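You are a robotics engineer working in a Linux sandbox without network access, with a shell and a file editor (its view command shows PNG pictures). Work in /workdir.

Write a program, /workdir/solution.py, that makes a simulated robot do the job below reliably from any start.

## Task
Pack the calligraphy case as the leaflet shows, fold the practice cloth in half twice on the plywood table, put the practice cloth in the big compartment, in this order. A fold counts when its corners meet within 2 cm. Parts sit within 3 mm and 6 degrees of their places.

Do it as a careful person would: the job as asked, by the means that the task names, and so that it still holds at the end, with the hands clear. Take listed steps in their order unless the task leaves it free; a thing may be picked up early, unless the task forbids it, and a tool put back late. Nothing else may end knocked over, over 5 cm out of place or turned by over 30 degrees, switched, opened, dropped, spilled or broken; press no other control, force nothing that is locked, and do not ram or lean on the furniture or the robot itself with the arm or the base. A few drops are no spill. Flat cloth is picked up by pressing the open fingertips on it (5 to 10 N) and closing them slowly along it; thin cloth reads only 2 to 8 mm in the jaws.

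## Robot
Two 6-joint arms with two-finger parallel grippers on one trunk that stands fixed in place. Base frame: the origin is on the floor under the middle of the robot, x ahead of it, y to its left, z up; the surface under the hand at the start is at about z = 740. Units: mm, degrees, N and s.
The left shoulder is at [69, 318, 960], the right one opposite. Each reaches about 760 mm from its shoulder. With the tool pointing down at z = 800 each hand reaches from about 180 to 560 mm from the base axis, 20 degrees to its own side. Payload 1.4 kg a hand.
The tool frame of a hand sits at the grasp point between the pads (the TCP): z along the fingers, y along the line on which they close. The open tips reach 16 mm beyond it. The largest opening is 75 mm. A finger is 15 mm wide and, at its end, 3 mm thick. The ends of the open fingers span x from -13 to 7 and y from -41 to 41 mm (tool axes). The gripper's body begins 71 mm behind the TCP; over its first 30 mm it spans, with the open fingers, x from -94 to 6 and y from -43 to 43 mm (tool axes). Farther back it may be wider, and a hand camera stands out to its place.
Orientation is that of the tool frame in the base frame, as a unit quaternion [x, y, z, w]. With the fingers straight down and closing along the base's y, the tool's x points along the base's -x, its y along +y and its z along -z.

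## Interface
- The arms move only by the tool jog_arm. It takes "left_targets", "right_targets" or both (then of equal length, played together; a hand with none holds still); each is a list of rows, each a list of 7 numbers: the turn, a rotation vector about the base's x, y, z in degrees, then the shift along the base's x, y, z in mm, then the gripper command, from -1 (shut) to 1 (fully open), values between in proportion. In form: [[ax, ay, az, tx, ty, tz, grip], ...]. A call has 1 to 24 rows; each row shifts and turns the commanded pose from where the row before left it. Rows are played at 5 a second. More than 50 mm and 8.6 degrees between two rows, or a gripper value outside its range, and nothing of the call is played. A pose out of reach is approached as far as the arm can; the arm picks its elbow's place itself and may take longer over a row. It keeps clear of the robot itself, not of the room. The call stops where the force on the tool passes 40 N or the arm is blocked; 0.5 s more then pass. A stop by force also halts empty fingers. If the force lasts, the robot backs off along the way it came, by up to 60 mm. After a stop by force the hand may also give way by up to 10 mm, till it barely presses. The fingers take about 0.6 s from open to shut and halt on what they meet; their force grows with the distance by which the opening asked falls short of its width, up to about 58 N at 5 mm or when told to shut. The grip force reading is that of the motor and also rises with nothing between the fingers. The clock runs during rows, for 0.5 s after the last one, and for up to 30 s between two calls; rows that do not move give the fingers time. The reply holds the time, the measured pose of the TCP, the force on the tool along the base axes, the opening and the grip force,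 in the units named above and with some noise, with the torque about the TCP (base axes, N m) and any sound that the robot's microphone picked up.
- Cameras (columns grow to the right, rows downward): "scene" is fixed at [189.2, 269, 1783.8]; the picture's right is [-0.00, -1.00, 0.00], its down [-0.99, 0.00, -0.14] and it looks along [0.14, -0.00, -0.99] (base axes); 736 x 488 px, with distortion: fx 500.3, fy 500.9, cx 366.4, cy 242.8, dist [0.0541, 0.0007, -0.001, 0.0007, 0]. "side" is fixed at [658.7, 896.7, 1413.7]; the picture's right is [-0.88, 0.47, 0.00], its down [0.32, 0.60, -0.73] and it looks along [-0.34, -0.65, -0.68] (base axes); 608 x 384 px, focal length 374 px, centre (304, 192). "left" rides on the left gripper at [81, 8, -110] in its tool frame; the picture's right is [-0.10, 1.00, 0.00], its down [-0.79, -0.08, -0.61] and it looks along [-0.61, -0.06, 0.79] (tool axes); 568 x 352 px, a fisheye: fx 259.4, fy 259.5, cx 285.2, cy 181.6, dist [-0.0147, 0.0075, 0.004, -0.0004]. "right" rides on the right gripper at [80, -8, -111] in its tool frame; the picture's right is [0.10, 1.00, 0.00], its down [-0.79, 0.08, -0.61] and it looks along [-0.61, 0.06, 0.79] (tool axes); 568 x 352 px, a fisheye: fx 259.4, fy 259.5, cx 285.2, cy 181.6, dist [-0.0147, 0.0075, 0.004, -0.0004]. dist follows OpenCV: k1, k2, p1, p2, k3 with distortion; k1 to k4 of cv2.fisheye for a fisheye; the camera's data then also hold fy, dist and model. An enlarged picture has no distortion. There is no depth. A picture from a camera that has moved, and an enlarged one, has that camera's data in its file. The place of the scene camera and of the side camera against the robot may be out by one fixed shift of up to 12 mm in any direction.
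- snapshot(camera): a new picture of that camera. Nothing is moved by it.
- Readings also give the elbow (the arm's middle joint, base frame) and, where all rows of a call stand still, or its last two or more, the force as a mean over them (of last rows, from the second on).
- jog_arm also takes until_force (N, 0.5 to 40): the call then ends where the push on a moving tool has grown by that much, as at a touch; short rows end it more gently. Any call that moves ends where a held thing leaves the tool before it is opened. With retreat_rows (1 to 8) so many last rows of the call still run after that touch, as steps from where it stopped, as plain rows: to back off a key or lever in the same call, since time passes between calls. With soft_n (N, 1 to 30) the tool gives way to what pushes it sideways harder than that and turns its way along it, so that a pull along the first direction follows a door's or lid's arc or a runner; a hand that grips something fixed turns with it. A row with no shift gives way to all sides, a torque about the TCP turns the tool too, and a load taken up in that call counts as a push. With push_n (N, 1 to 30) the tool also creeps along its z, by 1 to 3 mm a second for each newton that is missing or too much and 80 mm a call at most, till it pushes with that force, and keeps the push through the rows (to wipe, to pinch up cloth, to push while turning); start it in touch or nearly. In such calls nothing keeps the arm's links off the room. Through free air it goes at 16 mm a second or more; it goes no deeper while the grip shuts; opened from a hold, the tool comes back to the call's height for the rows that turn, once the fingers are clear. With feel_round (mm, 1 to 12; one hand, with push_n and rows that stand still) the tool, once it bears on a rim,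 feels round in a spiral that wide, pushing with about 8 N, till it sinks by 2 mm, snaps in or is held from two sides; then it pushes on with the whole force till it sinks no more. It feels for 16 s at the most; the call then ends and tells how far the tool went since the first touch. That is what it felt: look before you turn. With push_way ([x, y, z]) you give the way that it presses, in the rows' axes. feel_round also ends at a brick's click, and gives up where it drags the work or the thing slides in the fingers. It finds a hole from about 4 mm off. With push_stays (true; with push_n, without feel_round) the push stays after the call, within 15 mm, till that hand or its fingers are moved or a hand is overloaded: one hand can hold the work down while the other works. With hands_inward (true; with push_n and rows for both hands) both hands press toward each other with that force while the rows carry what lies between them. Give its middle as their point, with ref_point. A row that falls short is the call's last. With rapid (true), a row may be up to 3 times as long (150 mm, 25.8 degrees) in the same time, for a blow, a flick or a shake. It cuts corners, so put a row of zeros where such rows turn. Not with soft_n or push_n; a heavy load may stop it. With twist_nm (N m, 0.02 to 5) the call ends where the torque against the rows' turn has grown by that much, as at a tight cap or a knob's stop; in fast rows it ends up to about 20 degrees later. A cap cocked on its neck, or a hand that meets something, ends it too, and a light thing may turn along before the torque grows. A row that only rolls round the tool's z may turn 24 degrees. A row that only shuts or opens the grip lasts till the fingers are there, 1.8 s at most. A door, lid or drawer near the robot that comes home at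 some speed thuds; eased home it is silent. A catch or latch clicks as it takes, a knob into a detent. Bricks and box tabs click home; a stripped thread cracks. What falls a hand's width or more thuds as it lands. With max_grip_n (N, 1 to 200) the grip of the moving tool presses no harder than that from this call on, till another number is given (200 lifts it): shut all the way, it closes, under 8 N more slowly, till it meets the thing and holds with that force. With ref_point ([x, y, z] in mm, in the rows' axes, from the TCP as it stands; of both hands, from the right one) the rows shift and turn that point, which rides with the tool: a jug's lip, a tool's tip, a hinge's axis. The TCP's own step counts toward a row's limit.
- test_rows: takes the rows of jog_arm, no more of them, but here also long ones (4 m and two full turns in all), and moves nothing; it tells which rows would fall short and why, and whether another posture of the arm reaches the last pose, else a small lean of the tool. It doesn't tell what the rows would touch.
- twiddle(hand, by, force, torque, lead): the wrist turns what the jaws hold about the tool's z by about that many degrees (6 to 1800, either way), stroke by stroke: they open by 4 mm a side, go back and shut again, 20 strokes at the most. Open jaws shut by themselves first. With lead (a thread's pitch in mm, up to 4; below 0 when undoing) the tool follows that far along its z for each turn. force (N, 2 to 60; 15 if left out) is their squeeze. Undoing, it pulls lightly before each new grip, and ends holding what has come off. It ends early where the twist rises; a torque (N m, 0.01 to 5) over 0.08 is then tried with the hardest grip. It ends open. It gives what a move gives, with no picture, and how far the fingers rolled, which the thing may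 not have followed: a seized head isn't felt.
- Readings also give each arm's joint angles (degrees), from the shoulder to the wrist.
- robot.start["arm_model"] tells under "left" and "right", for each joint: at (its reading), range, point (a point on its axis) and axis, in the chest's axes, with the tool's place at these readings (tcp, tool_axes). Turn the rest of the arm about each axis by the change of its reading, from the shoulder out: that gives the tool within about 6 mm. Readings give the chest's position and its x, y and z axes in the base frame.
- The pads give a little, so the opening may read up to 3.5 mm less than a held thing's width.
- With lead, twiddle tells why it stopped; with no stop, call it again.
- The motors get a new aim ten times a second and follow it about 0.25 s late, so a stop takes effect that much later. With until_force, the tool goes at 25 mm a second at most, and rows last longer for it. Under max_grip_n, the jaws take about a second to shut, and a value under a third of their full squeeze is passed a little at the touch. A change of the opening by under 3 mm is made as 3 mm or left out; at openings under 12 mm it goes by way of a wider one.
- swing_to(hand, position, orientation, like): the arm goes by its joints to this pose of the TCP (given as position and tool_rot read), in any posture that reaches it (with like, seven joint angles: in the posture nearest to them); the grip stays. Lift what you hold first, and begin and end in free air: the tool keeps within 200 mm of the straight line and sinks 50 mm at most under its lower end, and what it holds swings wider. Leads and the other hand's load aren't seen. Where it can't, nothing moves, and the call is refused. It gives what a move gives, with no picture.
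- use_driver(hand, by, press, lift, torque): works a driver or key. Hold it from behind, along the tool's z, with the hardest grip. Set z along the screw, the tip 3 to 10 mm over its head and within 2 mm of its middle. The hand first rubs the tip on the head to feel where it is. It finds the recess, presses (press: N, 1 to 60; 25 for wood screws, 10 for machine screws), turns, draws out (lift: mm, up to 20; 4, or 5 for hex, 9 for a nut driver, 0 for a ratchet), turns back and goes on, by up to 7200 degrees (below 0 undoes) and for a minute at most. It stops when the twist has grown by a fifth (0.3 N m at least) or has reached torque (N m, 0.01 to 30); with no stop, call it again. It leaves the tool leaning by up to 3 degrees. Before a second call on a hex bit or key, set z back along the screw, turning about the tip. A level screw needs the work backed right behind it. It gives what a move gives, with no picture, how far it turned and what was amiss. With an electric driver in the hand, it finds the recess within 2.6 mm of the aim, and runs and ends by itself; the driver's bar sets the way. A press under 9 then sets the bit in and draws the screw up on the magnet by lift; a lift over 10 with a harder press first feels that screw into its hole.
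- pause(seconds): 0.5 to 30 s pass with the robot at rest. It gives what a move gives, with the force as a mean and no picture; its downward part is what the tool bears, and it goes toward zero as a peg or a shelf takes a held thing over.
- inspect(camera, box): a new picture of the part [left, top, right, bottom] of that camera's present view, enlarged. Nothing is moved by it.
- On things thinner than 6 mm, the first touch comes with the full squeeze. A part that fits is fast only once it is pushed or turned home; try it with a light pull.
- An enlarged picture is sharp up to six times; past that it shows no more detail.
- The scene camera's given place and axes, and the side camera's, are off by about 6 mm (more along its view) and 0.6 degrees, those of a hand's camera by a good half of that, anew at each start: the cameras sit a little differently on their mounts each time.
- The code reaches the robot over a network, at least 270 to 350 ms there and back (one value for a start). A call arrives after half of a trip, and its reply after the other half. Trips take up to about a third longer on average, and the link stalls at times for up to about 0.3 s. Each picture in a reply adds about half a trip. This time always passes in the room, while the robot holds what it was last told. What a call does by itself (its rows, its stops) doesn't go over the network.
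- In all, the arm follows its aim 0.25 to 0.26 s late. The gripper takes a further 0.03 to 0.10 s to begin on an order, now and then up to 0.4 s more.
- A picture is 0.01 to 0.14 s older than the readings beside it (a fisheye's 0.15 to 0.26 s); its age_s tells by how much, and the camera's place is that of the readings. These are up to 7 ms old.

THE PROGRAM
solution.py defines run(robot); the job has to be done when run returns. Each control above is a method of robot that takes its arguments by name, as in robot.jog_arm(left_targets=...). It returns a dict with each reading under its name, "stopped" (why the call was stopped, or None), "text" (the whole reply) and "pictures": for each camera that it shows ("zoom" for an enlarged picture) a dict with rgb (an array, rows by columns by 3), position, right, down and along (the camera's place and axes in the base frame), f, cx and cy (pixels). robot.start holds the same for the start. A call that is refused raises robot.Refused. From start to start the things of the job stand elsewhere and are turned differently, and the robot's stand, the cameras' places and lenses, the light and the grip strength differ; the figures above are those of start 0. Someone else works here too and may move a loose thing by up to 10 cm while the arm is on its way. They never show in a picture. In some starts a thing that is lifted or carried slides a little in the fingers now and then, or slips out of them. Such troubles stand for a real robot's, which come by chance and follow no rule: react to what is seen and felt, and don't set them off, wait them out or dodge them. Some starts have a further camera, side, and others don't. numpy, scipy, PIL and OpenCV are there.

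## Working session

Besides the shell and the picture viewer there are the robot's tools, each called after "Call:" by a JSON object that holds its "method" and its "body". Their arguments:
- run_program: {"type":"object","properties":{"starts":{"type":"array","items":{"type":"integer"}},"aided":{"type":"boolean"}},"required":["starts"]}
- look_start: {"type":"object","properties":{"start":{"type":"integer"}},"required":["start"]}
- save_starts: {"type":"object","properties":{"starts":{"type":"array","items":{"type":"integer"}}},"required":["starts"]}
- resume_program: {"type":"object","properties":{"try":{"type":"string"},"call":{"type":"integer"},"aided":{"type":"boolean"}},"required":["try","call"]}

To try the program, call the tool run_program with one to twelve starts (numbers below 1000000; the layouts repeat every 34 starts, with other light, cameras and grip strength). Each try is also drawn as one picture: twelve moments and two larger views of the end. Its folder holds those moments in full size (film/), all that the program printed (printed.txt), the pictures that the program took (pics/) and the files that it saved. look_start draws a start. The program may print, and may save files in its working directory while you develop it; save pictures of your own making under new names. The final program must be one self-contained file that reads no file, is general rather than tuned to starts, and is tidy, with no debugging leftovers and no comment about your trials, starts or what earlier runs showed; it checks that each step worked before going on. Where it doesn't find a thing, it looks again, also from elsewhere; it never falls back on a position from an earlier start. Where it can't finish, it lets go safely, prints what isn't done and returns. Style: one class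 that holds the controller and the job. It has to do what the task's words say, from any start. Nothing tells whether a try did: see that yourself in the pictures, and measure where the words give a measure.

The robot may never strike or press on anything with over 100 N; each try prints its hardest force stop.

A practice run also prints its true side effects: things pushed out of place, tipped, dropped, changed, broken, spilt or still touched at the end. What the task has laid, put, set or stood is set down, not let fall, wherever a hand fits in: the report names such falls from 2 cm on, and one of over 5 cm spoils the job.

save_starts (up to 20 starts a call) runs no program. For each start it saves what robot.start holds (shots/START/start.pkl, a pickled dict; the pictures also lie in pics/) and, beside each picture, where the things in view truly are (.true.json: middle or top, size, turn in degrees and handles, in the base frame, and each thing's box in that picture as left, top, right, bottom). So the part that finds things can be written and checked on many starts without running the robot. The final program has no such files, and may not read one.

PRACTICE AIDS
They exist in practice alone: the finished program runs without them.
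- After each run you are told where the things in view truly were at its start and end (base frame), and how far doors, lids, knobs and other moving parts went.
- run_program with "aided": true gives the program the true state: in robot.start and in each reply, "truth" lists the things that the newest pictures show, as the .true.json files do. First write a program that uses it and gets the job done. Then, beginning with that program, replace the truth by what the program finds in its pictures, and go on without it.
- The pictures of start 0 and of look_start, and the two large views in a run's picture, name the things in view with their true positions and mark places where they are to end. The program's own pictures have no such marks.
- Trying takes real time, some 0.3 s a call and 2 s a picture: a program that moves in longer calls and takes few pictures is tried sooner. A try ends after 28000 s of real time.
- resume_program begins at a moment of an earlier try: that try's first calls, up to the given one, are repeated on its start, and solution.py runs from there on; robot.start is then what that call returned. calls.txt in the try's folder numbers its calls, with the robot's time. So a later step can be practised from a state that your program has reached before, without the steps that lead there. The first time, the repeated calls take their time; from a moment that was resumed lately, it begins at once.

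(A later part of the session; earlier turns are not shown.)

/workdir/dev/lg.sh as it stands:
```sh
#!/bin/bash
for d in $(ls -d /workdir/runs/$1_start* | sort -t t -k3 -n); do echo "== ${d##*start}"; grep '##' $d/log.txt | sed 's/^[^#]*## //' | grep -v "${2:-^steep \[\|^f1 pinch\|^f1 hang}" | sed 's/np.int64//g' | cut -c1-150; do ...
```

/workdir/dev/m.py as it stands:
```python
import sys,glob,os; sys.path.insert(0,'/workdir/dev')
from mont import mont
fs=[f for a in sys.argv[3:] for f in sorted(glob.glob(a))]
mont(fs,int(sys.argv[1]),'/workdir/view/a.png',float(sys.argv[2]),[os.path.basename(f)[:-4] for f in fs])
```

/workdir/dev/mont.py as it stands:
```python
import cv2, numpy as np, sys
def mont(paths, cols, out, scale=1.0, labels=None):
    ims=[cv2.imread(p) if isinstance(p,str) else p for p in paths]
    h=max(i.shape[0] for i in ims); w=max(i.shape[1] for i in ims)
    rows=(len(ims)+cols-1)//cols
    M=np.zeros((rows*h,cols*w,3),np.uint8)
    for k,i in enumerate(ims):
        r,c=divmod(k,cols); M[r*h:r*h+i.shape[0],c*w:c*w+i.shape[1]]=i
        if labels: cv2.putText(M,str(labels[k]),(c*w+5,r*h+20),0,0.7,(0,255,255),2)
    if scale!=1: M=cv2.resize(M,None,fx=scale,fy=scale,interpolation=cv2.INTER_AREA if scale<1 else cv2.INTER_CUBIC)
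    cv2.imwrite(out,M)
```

Call:
{"method": "run_program", "body": {"starts": [3,37,71,105,139,173,207,241], "aided": true}}

```text
start 3: the program ran to its end; ended at 265 s after 134 calls; force stops 0; side effects: none; picture: runs/041_start3/film.png
truly, at the start (base frame, mm): beige writing brush middle [413.0, 528.0, 764.0], turned -90.0 degrees; brass paperweight middle [498.0, 610.0, 749.0], turned -85.0 degrees; brown writing brush middle [413.0, 488.0, 764.0], turned -90.0 degrees; brass paperweight middle [529.0, 567.0, 758.0], turned -81.0 degrees; ink stone middle [238.0, 375.0, 758.0], turned -5.0 degrees; black ink bottle middle [486.0, 443.0, 782.0], turned -90.0 degrees; stone seal middle [558.0, 520.0, 777.0], turned 13.0 degrees; seal paste pot middle [512.0, 383.0, 760.0], turned 121.0 degrees; ink stone cover middle [408.0, 405.0, 757.0], turned -90.0 degrees; paste pot cover middle [548.0, 467.0, 763.0], turned -90.0 degrees; practice cloth middle [414.0, 170.0, 741.0], its own corners [[240.0, 314.0, 741.0], [237.0, 40.0, 741.0], [580.0, 32.0, 741.0], [583.0, 305.0, 741.0]], 100% lying open; plywood table top [598.0, 155.0, 740.0], turned 90.0 degrees; big compartment top [398.0, -95.0, 744.0], turned -90.0 degrees; calligraphy case middle [398.0, -190.0, 753.0], turned -90.0 degrees; calligraphy parts board middle [413.0, 475.0, 750.0], turned -90.0 degrees
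truly, at the end (base frame, mm): beige writing brush middle [413.0, 528.0, 764.0], turned -90.0 degrees; brass paperweight middle [498.0, 610.0, 749.0], turned -85.0 degrees; brown writing brush middle [413.0, 488.0, 764.0], turned -90.0 degrees; brass paperweight middle [529.0, 567.0, 758.0], turned -81.0 degrees; ink stone middle [238.0, 375.0, 758.0], turned -5.0 degrees; black ink bottle middle [486.0, 443.0, 782.0], turned -90.0 degrees; stone seal middle [558.0, 520.0, 777.0], turned 13.0 degrees; seal paste pot middle [512.0, 383.0, 760.0], turned 121.0 degrees; ink stone cover middle [408.0, 405.0, 757.0], turned -90.0 degrees; paste pot cover middle [548.0, 467.0, 763.0], turned -90.0 degrees; practice cloth middle [394.0, -90.0, 754.0], its own corners [[479.0, -157.0, 745.0], [449.0, -150.0, 745.0], [472.0, -140.0, 745.0], [444.0, -151.0, 745.0]], 25% lying open; plywood table top [598.0, 155.0, 740.0], turned 90.0 degrees; big compartment top [398.0, -95.0, 744.0], turned -90.0 degrees; letter rail middle [371.0, -602.0, 759.0], turned -90.0 degrees; blue letter tile middle [438.0, -539.0, 780.0], turned -90.0 degrees; orange letter tile middle [438.0, -581.0, 780.0], turned -90.0 degrees

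start 37: the program ran to its end; ended at 294 s after 153 calls; force stops 1, the hardest at 40 N; side effects: none; picture: runs/041_start37/film.png
truly, at the start (base frame, mm): beige writing brush middle [413.0, 528.0, 764.0], turned -90.0 degrees; brass paperweight middle [498.0, 610.0, 749.0], turned -85.0 degrees; brown writing brush middle [413.0, 488.0, 764.0], turned -90.0 degrees; brass paperweight middle [529.0, 567.0, 758.0], turned -81.0 degrees; ink stone middle [238.0, 375.0, 758.0], turned -5.0 degrees; black ink bottle middle [486.0, 443.0, 782.0], turned -90.0 degrees; stone seal middle [558.0, 520.0, 777.0], turned 13.0 degrees; seal paste pot middle [512.0, 383.0, 760.0], turned 121.0 degrees; ink stone cover middle [408.0, 405.0, 757.0], turned -90.0 degrees; paste pot cover middle [548.0, 467.0, 763.0], turned -90.0 degrees; practice cloth middle [414.0, 170.0, 741.0], its own corners [[240.0, 314.0, 741.0], [237.0, 40.0, 741.0], [580.0, 32.0, 741.0], [583.0, 305.0, 741.0]], 100% lying open; plywood table top [598.0, 155.0, 740.0], turned 90.0 degrees; big compartment top [398.0, -95.0, 744.0], turned -90.0 degrees; calligraphy parts board middle [413.0, 475.0, 750.0], turned -90.0 degrees; calligraphy case middle [398.0, -190.0, 753.0], turned -90.0 degrees
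truly, at the end (base frame, mm): beige writing brush middle [413.0, 528.0, 764.0], turned -90.0 degrees; brass paperweight middle [498.0, 610.0, 749.0], turned -85.0 degrees; brown writing brush middle [413.0, 488.0, 764.0], turned -90.0 degrees; brass paperweight middle [529.0, 567.0, 758.0], turned -81.0 degrees; ink stone middle [238.0, 375.0, 758.0], turned -5.0 degrees; black ink bottle middle [486.0, 443.0, 782.0], turned -90.0 degrees; stone seal middle [558.0, 520.0, 777.0], turned 13.0 degrees; seal paste pot middle [512.0, 383.0, 760.0], turned 121.0 degrees; ink stone cover middle [408.0, 405.0, 757.0], turned -90.0 degrees; paste pot cover middle [548.0, 467.0, 763.0], turned -90.0 degrees; practice cloth middle [394.0, -86.0, 755.0], its own corners [[467.0, -159.0, 745.0], [467.0, -136.0, 745.0], [431.0, -172.0, 745.0], [437.0, -176.0, 747.0]], 26% lying open; plywood table top [598.0, 155.0, 740.0], turned 90.0 degrees; big compartment top [398.0, -95.0, 744.0], turned -90.0 degrees; letter rail middle [371.0, -602.0, 759.0], turned -90.0 degrees; blue letter tile middle [438.0, -539.0, 780.0], turned -90.0 degrees; orange letter tile middle [438.0, -581.0, 780.0], turned -90.0 degrees

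start 71: the program ran to its end; ended at 175 s after 86 calls; force stops 0; side effects: none; picture: runs/041_start71/film.png
truly, at the start (base frame, mm): beige writing brush middle [413.0, 528.0, 764.0], turned -90.0 degrees; brass paperweight middle [498.0, 610.0, 749.0], turned -85.0 degrees; brown writing brush middle [413.0, 488.0, 764.0], turned -90.0 degrees; brass paperweight middle [529.0, 567.0, 758.0], turned -81.0 degrees; ink stone middle [238.0, 375.0, 758.0], turned -5.0 degrees; black ink bottle middle [486.0, 443.0, 782.0], turned -90.0 degrees; stone seal middle [558.0, 520.0, 777.0], turned 13.0 degrees; seal paste pot middle [512.0, 383.0, 760.0], turned 121.0 degrees; ink stone cover middle [408.0, 405.0, 757.0], turned -90.0 degrees; paste pot cover middle [548.0, 467.0, 763.0], turned -90.0 degrees; practice cloth middle [414.0, 169.0, 741.0], its own corners [[240.0, 314.0, 741.0], [237.0, 40.0, 741.0], [580.0, 32.0, 741.0], [583.0, 305.0, 741.0]], 100% lying open; plywood table top [598.0, 155.0, 740.0], turned 90.0 degrees; big compartment top [398.0, -95.0, 744.0], turned -90.0 degrees; calligraphy parts board middle [413.0, 475.0, 750.0], turned -90.0 degrees; calligraphy case middle [398.0, -190.0, 753.0], turned -90.0 degrees
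truly, at the end (base frame, mm): beige writing brush middle [413.0, 528.0, 764.0], turned -90.0 degrees; brass paperweight middle [498.0, 610.0, 749.0], turned -85.0 degrees; brown writing brush middle [413.0, 488.0, 764.0], turned -90.0 degrees; brass paperweight middle [529.0, 567.0, 758.0], turned -81.0 degrees; ink stone middle [238.0, 375.0, 758.0], turned -5.0 degrees; black ink bottle middle [486.0, 443.0, 782.0], turned -90.0 degrees; stone seal middle [558.0, 520.0, 777.0], turned 13.0 degrees; seal paste pot middle [512.0, 383.0, 760.0], turned 121.0 degrees; ink stone cover middle [408.0, 405.0, 757.0], turned -90.0 degrees; paste pot cover middle [548.0, 467.0, 763.0], turned -90.0 degrees; practice cloth middle [403.0, 91.0, 748.0], its own corners [[510.0, 28.0, 741.0], [461.0, 16.0, 741.0], [467.0, 27.0, 743.0], [471.0, 26.0, 744.0]], 28% lying open; plywood table top [598.0, 155.0, 740.0], turned 90.0 degrees; big compartment top [398.0, -95.0, 744.0], turned -90.0 degrees; letter rail middle [371.0, -602.0, 759.0], turned -90.0 degrees; blue letter tile middle [438.0, -539.0, 780.0], turned -90.0 degrees; orange letter tile middle [438.0, -581.0, 780.0], turned -90.0 degrees
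FAILED RuntimeError('no solo')

start 105: the program ran to its end; ended at 261 s after 132 calls; force stops 0; side effects: none; picture: runs/041_start105/film.png
truly, at the start (base frame, mm): beige writing brush middle [413.0, 528.0, 764.0], turned -90.0 degrees; brass paperweight middle [498.0, 610.0, 749.0], turned -85.0 degrees; brown writing brush middle [413.0, 488.0, 764.0], turned -90.0 degrees; brass paperweight middle [529.0, 567.0, 758.0], turned -81.0 degrees; ink stone middle [238.0, 375.0, 758.0], turned -5.0 degrees; black ink bottle middle [486.0, 443.0, 782.0], turned -90.0 degrees; stone seal middle [558.0, 520.0, 777.0], turned 13.0 degrees; seal paste pot middle [512.0, 383.0, 760.0], turned 121.0 degrees; ink stone cover middle [408.0, 405.0, 757.0], turned -90.0 degrees; paste pot cover middle [548.0, 467.0, 763.0], turned -90.0 degrees; practice cloth middle [414.0, 169.0, 741.0], its own corners [[240.0, 314.0, 741.0], [237.0, 40.0, 741.0], [580.0, 32.0, 741.0], [583.0, 305.0, 741.0]], 100% lying open; plywood table top [598.0, 155.0, 740.0], turned 90.0 degrees; big compartment top [398.0, -95.0, 744.0], turned -90.0 degrees; calligraphy parts board middle [413.0, 475.0, 750.0], turned -90.0 degrees; calligraphy case middle [398.0, -190.0, 753.0], turned -90.0 degrees
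truly, at the end (base frame, mm): beige writing brush middle [413.0, 528.0, 764.0], turned -90.0 degrees; brass paperweight middle [498.0, 610.0, 749.0], turned -85.0 degrees; brown writing brush middle [413.0, 488.0, 764.0], turned -90.0 degrees; brass paperweight middle [529.0, 567.0, 758.0], turned -81.0 degrees; ink stone middle [238.0, 375.0, 758.0], turned -5.0 degrees; black ink bottle middle [486.0, 443.0, 782.0], turned -90.0 degrees; stone seal middle [558.0, 520.0, 777.0], turned 13.0 degrees; seal paste pot middle [512.0, 383.0, 760.0], turned 121.0 degrees; ink stone cover middle [408.0, 405.0, 757.0], turned -90.0 degrees; paste pot cover middle [548.0, 467.0, 763.0], turned -90.0 degrees; practice cloth middle [390.0, -91.0, 753.0], its own corners [[483.0, -155.0, 745.0], [447.0, -148.0, 745.0], [463.0, -152.0, 745.0], [468.0, -162.0, 746.0]], 24% lying open; plywood table top [598.0, 155.0, 740.0], turned 90.0 degrees; big compartment top [398.0, -95.0, 744.0], turned -90.0 degrees; letter rail middle [371.0, -602.0, 759.0], turned -90.0 degrees; blue letter tile middle [438.0, -539.0, 780.0], turned -90.0 degrees; orange letter tile middle [438.0, -581.0, 780.0], turned -90.0 degrees

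start 139: the program ran to its end; ended at 266 s after 134 calls; force stops 2, the hardest at 40 N; side effects: none; picture: runs/041_start139/film.png
truly, at the start (base frame, mm): beige writing brush middle [413.0, 528.0, 764.0], turned -90.0 degrees; brass paperweight middle [498.0, 610.0, 749.0], turned -85.0 degrees; brown writing brush middle [413.0, 488.0, 764.0], turned -90.0 degrees; brass paperweight middle [529.0, 567.0, 758.0], turned -81.0 degrees; ink stone middle [238.0, 375.0, 758.0], turned -5.0 degrees; black ink bottle middle [486.0, 443.0, 782.0], turned -90.0 degrees; stone seal middle [558.0, 520.0, 777.0], turned 13.0 degrees; seal paste pot middle [512.0, 383.0, 760.0], turned 121.0 degrees; ink stone cover middle [408.0, 405.0, 757.0], turned -90.0 degrees; paste pot cover middle [548.0, 467.0, 763.0], turned -90.0 degrees; practice cloth middle [414.0, 169.0, 741.0], its own corners [[240.0, 314.0, 741.0], [237.0, 40.0, 741.0], [580.0, 32.0, 741.0], [583.0, 305.0, 741.0]], 100% lying open; plywood table top [598.0, 155.0, 740.0], turned 90.0 degrees; big compartment top [398.0, -95.0, 744.0], turned -90.0 degrees; calligraphy parts board middle [413.0, 475.0, 750.0], turned -90.0 degrees; calligraphy case middle [398.0, -190.0, 753.0], turned -90.0 degrees
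truly, at the end (base frame, mm): beige writing brush middle [413.0, 528.0, 764.0], turned -90.0 degrees; brass paperweight middle [498.0, 610.0, 749.0], turned -85.0 degrees; brown writing brush middle [413.0, 488.0, 764.0], turned -90.0 degrees; brass paperweight middle [529.0, 567.0, 758.0], turned -81.0 degrees; ink stone middle [238.0, 375.0, 758.0], turned -5.0 degrees; black ink bottle middle [486.0, 443.0, 782.0], turned -90.0 degrees; stone seal middle [558.0, 520.0, 777.0], turned 13.0 degrees; seal paste pot middle [512.0, 383.0, 760.0], turned 121.0 degrees; ink stone cover middle [408.0, 405.0, 757.0], turned -90.0 degrees; paste pot cover middle [548.0, 467.0, 763.0], turned -90.0 degrees; practice cloth middle [392.0, -114.0, 761.0], its own corners [[467.0, -188.0, 766.0], [438.0, -158.0, 745.0], [449.0, -163.0, 746.0], [465.0, -194.0, 763.0]], 23% lying open; plywood table top [598.0, 155.0, 740.0], turned 90.0 degrees; big compartment top [398.0, -95.0, 744.0], turned -90.0 degrees; letter rail middle [371.0, -602.0, 759.0], turned -90.0 degrees; blue letter tile middle [438.0, -539.0, 780.0], turned -90.0 degrees; orange letter tile middle [438.0, -581.0, 780.0], turned -90.0 degrees

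start 173: the program ran to its end; ended at 263 s after 134 calls; force stops 1, the hardest at 40 N; side effects: none; picture: runs/041_start173/film.png
truly, at the start (base frame, mm): beige writing brush middle [413.0, 528.0, 764.0], turned -90.0 degrees; brass paperweight middle [498.0, 610.0, 749.0], turned -85.0 degrees; brown writing brush middle [413.0, 488.0, 764.0], turned -90.0 degrees; brass paperweight middle [529.0, 567.0, 758.0], turned -81.0 degrees; ink stone middle [238.0, 375.0, 758.0], turned -5.0 degrees; black ink bottle middle [486.0, 443.0, 782.0], turned -90.0 degrees; stone seal middle [558.0, 520.0, 777.0], turned 13.0 degrees; seal paste pot middle [512.0, 383.0, 760.0], turned 121.0 degrees; ink stone cover middle [408.0, 405.0, 757.0], turned -90.0 degrees; paste pot cover middle [548.0, 467.0, 763.0], turned -90.0 degrees; practice cloth middle [414.0, 169.0, 741.0], its own corners [[240.0, 314.0, 741.0], [237.0, 40.0, 741.0], [580.0, 32.0, 741.0], [583.0, 305.0, 741.0]], 100% lying open; plywood table top [598.0, 155.0, 740.0], turned 90.0 degrees; big compartment top [398.0, -95.0, 744.0], turned -90.0 degrees; calligraphy case middle [398.0, -190.0, 753.0], turned -90.0 degrees; calligraphy parts board middle [413.0, 475.0, 750.0], turned -90.0 degrees
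truly, at the end (base frame, mm): beige writing brush middle [413.0, 528.0, 764.0], turned -90.0 degrees; brass paperweight middle [498.0, 610.0, 749.0], turned -85.0 degrees; brown writing brush middle [413.0, 488.0, 764.0], turned -90.0 degrees; brass paperweight middle [529.0, 567.0, 758.0], turned -81.0 degrees; ink stone middle [238.0, 375.0, 758.0], turned -5.0 degrees; black ink bottle middle [486.0, 443.0, 782.0], turned -90.0 degrees; stone seal middle [558.0, 520.0, 777.0], turned 13.0 degrees; seal paste pot middle [512.0, 383.0, 760.0], turned 121.0 degrees; ink stone cover middle [408.0, 405.0, 757.0], turned -90.0 degrees; paste pot cover middle [548.0, 467.0, 763.0], turned -90.0 degrees; practice cloth middle [394.0, -89.0, 753.0], its own corners [[497.0, -156.0, 745.0], [469.0, -150.0, 745.0], [448.0, -151.0, 747.0], [449.0, -158.0, 749.0]], 27% lying open; plywood table top [598.0, 155.0, 740.0], turned 90.0 degrees; big compartment top [398.0, -95.0, 744.0], turned -90.0 degrees; letter rail middle [371.0, -602.0, 759.0], turned -90.0 degrees; blue letter tile middle [438.0, -539.0, 780.0], turned -90.0 degrees; orange letter tile middle [438.0, -581.0, 780.0], turned -90.0 degrees

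start 207: the program ran to its end; ended at 159 s after 80 calls; force stops 0; side effects: none; picture: runs/041_start207/film.png
truly, at the start (base frame, mm): beige writing brush middle [413.0, 528.0, 764.0], turned -90.0 degrees; brass paperweight middle [498.0, 610.0, 749.0], turned -85.0 degrees; brown writing brush middle [413.0, 488.0, 764.0], turned -90.0 degrees; brass paperweight middle [529.0, 567.0, 758.0], turned -81.0 degrees; ink stone middle [238.0, 375.0, 758.0], turned -5.0 degrees; black ink bottle middle [486.0, 443.0, 782.0], turned -90.0 degrees; stone seal middle [558.0, 520.0, 777.0], turned 13.0 degrees; seal paste pot middle [512.0, 383.0, 760.0], turned 121.0 degrees; ink stone cover middle [408.0, 405.0, 757.0], turned -90.0 degrees; paste pot cover middle [548.0, 467.0, 763.0], turned -90.0 degrees; practice cloth middle [414.0, 169.0, 741.0], its own corners [[240.0, 314.0, 741.0], [237.0, 40.0, 741.0], [580.0, 32.0, 741.0], [583.0, 305.0, 741.0]], 100% lying open; plywood table top [598.0, 155.0, 740.0], turned 90.0 degrees; big compartment top [398.0, -95.0, 744.0], turned -90.0 degrees; calligraphy parts board middle [413.0, 475.0, 750.0], turned -90.0 degrees; calligraphy case middle [398.0, -190.0, 753.0], turned -90.0 degrees
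truly, at the end (base frame, mm): beige writing brush middle [413.0, 528.0, 764.0], turned -90.0 degrees; brass paperweight middle [498.0, 610.0, 749.0], turned -85.0 degrees; brown writing brush middle [413.0, 488.0, 764.0], turned -90.0 degrees; brass paperweight middle [529.0, 567.0, 758.0], turned -81.0 degrees; ink stone middle [238.0, 375.0, 758.0], turned -5.0 degrees; black ink bottle middle [486.0, 443.0, 782.0], turned -90.0 degrees; stone seal middle [558.0, 520.0, 777.0], turned 13.0 degrees; seal paste pot middle [512.0, 383.0, 760.0], turned 121.0 degrees; ink stone cover middle [408.0, 405.0, 757.0], turned -90.0 degrees; paste pot cover middle [548.0, 467.0, 763.0], turned -90.0 degrees; practice cloth middle [395.0, 86.0, 748.0], its own corners [[469.0, -1.0, 743.0], [464.0, 51.0, 741.0], [474.0, 34.0, 741.0], [466.0, -1.0, 741.0]], 28% lying open; plywood table top [598.0, 155.0, 740.0], turned 90.0 degrees; big compartment top [398.0, -95.0, 744.0], turned -90.0 degrees; letter rail middle [371.0, -602.0, 759.0], turned -90.0 degrees; blue letter tile middle [438.0, -539.0, 780.0], turned -90.0 degrees; orange letter tile middle [438.0, -581.0, 780.0], turned -90.0 degrees
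FAILED RuntimeError('no solo')

start 241: the program ran to its end; ended at 280 s after 136 calls; force stops 0; side effects: none; picture: runs/041_start241/film.png
truly, at the start (base frame, mm): beige writing brush middle [413.0, 528.0, 764.0], turned -90.0 degrees; brass paperweight middle [498.0, 610.0, 749.0], turned -85.0 degrees; brown writing brush middle [413.0, 488.0, 764.0], turned -90.0 degrees; brass paperweight middle [529.0, 567.0, 758.0], turned -81.0 degrees; ink stone middle [238.0, 375.0, 758.0], turned -5.0 degrees; black ink bottle middle [486.0, 443.0, 782.0], turned -90.0 degrees; stone seal middle [558.0, 520.0, 777.0], turned 13.0 degrees; seal paste pot middle [512.0, 383.0, 760.0], turned 121.0 degrees; ink stone cover middle [408.0, 405.0, 757.0], turned -90.0 degrees; paste pot cover middle [548.0, 467.0, 763.0], turned -90.0 degrees; practice cloth middle [414.0, 169.0, 741.0], its own corners [[240.0, 314.0, 741.0], [237.0, 40.0, 741.0], [580.0, 32.0, 741.0], [583.0, 305.0, 741.0]], 100% lying open; plywood table top [598.0, 155.0, 740.0], turned 90.0 degrees; big compartment top [398.0, -95.0, 744.0], turned -90.0 degrees; calligraphy parts board middle [413.0, 475.0, 750.0], turned -90.0 degrees; calligraphy case middle [398.0, -190.0, 753.0], turned -90.0 degrees
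truly, at the end (base frame, mm): beige writing brush middle [413.0, 528.0, 764.0], turned -90.0 degrees; brass paperweight middle [498.0, 610.0, 749.0], turned -85.0 degrees; brown writing brush middle [413.0, 488.0, 764.0], turned -90.0 degrees; brass paperweight middle [529.0, 567.0, 758.0], turned -81.0 degrees; ink stone middle [238.0, 375.0, 758.0], turned -5.0 degrees; black ink bottle middle [486.0, 443.0, 782.0], turned -90.0 degrees; stone seal middle [558.0, 520.0, 777.0], turned 13.0 degrees; seal paste pot middle [512.0, 383.0, 760.0], turned 121.0 degrees; ink stone cover middle [408.0, 405.0, 757.0], turned -90.0 degrees; paste pot cover middle [548.0, 467.0, 763.0], turned -90.0 degrees; practice cloth middle [383.0, -91.0, 757.0], its own corners [[443.0, -170.0, 748.0], [411.0, -97.0, 745.0], [448.0, -163.0, 745.0], [449.0, -168.0, 748.0]], 23% lying open; plywood table top [598.0, 155.0, 740.0], turned 90.0 degrees; big compartment top [398.0, -95.0, 744.0], turned -90.0 degrees; letter rail middle [371.0, -602.0, 759.0], turned -90.0 degrees; blue letter tile middle [438.0, -539.0, 780.0], turned -90.0 degrees; orange letter tile middle [438.0, -581.0, 780.0], turned -90.0 degrees
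```

```bash
cd /workdir; dev/lg.sh 041 '^f2 \|^s \|aim\|size'; python dev/m.py 8 0.26 $(for t in f1done flipped f2done sdone; do for s in 3 37 71 105 139 173 207 241; do ls runs/041_start$s/x*_$t.png 2>/dev/null || ls runs/041_start$s/x*_flipped.png; done; done)
```

```text
== 3
gap 69 c24 end[340,177]/0 sp[1,1] [10,0,15,0][10,40,15,40][5,20,15,40]
  row x0.0g38(0.28) x-0.5g35(0.25) [3.1, 5.5]
  hang [136,141,130,131] laid [[-13,13],[0,12]]
  flipped left [[-1,-22],[5,6],[6,19]] spread 42
{'roll': 50, 'gap': 32, 'depth': 10}
  hang [127,115,118,134] [[28,-19],[25,10],[17,19]] spread 41
  gap 11.6 free [[34,-13],[39,10],[35,21]] spread 41
  hang [122,124,127,117] [[37,-6],[21,10],[14,13]] spread 38
  gap 3.6 free [[35,-6],[28,11],[5,1]] spread 36
== 37
gap 69 c24 end[340,185]/0 sp[1,1] [10,0,15,0][5,40,20,40][5,25,20,40]
  row x-1.0g37(0.36) x-4.0g33(0.17) [3.3, 2.7]
  hang [140,153,130,137] laid [[2,14],[13,14]]
  flipped left [[3,-18],[1,11],[21,32]] spread 53
{'roll': 50, 'gap': 32, 'depth': 22}
  hang [129,114,136,139] [[21,-9],[-2,4],[6,35]] spread 49
  gap 9.9 free [[18,13],[-3,4],[24,51]] spread 56
  hang [119,114,137,138] [[30,2],[-4,1],[14,44]] spread 52
  gap 2.9 free [[30,17],[-6,4],[30,40]] spread 51
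== 71
gap 69 c24 end[340,183]/0 sp[1,1] [10,0,15,0][10,40,15,40][10,20,10,40]
  row x2.5g35(0.34) x0.5g36(0.20) [2.3, 3.5]
  hang [163,139,129,127] laid [[38,-15],[-7,-11]]
  flipped left [[39,2],[-4,1],[-10,-10]] spread 50
{'roll': 62, 'gap': 36, 'depth': 16}
== 105
gap 69 c24 end[340,180]/0 sp[1,1] [10,0,15,0][10,40,15,40][5,20,15,40]
  row x-0.5g38(0.20) x1.5g36(0.23) [3.1, 2.8]
  hang [136,134,130,131] laid [[8,5],[-5,4]]
  flipped left [[9,-2],[14,34],[10,38]] spread 40
{'roll': 40, 'gap': 40, 'depth': 10}
  hang [105,111,112,119] [[19,-10],[-8,11],[-17,12]] spread 43
  gap 10.1 free [[13,4],[-9,16],[-18,20]] spread 35
  hang [111,122,121,123] [[15,-15],[-13,9],[-38,25]] spread 67
  gap 3.1 free [[15,7],[-5,10],[-21,14]] spread 37
== 139
gap 64 c26 end[340,185]/0 sp[1,1] [10,0,15,0][5,40,20,40][0,25,25,40]
  row x-3.0g38(0.25) x0.5g34(0.21) [2.7, 8.4]
  hang [137,136,138,137] laid [[-5,4],[-24,4]]
  flipped left [[1,0],[7,35],[-16,40]] spread 43
{'roll': 50, 'gap': 32, 'depth': 10}
  hang [142,119,121,144] [[11,-40],[4,-17],[-16,-8]] spread 48
  gap 2.7 free [[17,-12],[10,18],[-6,24]] spread 43
  hang [144,124,127,125] [[2,-19],[-12,-14],[-29,14]] spread 49
  gap 1.9 free [[2,6],[-16,31],[-27,36]] spread 48
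== 173
gap 64 c23 end[340,172]/0 sp[1,1] [10,0,15,0][10,40,15,40][5,25,20,40]
  row x-1.0g37(0.24) x-8.0g25(0.18) [2.4, 4.5]
  hang [166,166,135,129] laid [[44,0],[33,0]]
  flipped left [[46,-4],[11,26],[45,26]] spread 52
{'roll': 50, 'gap': 32, 'depth': 22}
  hang [118,121,109,114] [[36,10],[-1,11],[1,46]] spread 50
  gap 3.6 free [[47,1],[-7,8],[9,33]] spread 54
  hang [131,122,125,127] [[42,-1],[-2,9],[-19,39]] spread 73
  gap 3.6 free [[48,2],[-1,7],[20,8]] spread 49
== 207
gap 64 c24 end[340,187]/0 sp[1,1] [10,0,15,0][5,40,20,40][0,30,25,40]
  row x-3.0g39(0.28) x3.5g38(0.20) [3.0, 8.1]
  hang [135,137,136,129] laid [[-24,15],[-12,14]]
  flipped left [[3,0],[9,35],[-1,52]] spread 52
{'roll': 62, 'gap': 36, 'depth': 16}
== 241
gap 64 c24 end[340,167]/0 sp[1,1] [10,0,15,0][10,40,15,40][10,20,10,40]
  row x-4.0g39(0.23) x3.0g37(0.22) [3.0, 2.6]
  hang [119,140,134,128] laid [[-33,24],[0,26]]
  flipped left [[-11,-9],[10,27],[11,55]] spread 68
{'roll': 40, 'gap': 40, 'depth': 10}
  hang [122,104,127,132] [[0,-25],[3,3],[-14,33]] spread 62
  gap 3.3 free [[-9,0],[1,9],[12,47]] spread 52
  hang [116,97,125,127] [[-6,-23],[-1,9],[-9,43]] spread 69
  gap 3.0 free [[-6,-2],[-1,5],[-39,71]] spread 81
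```

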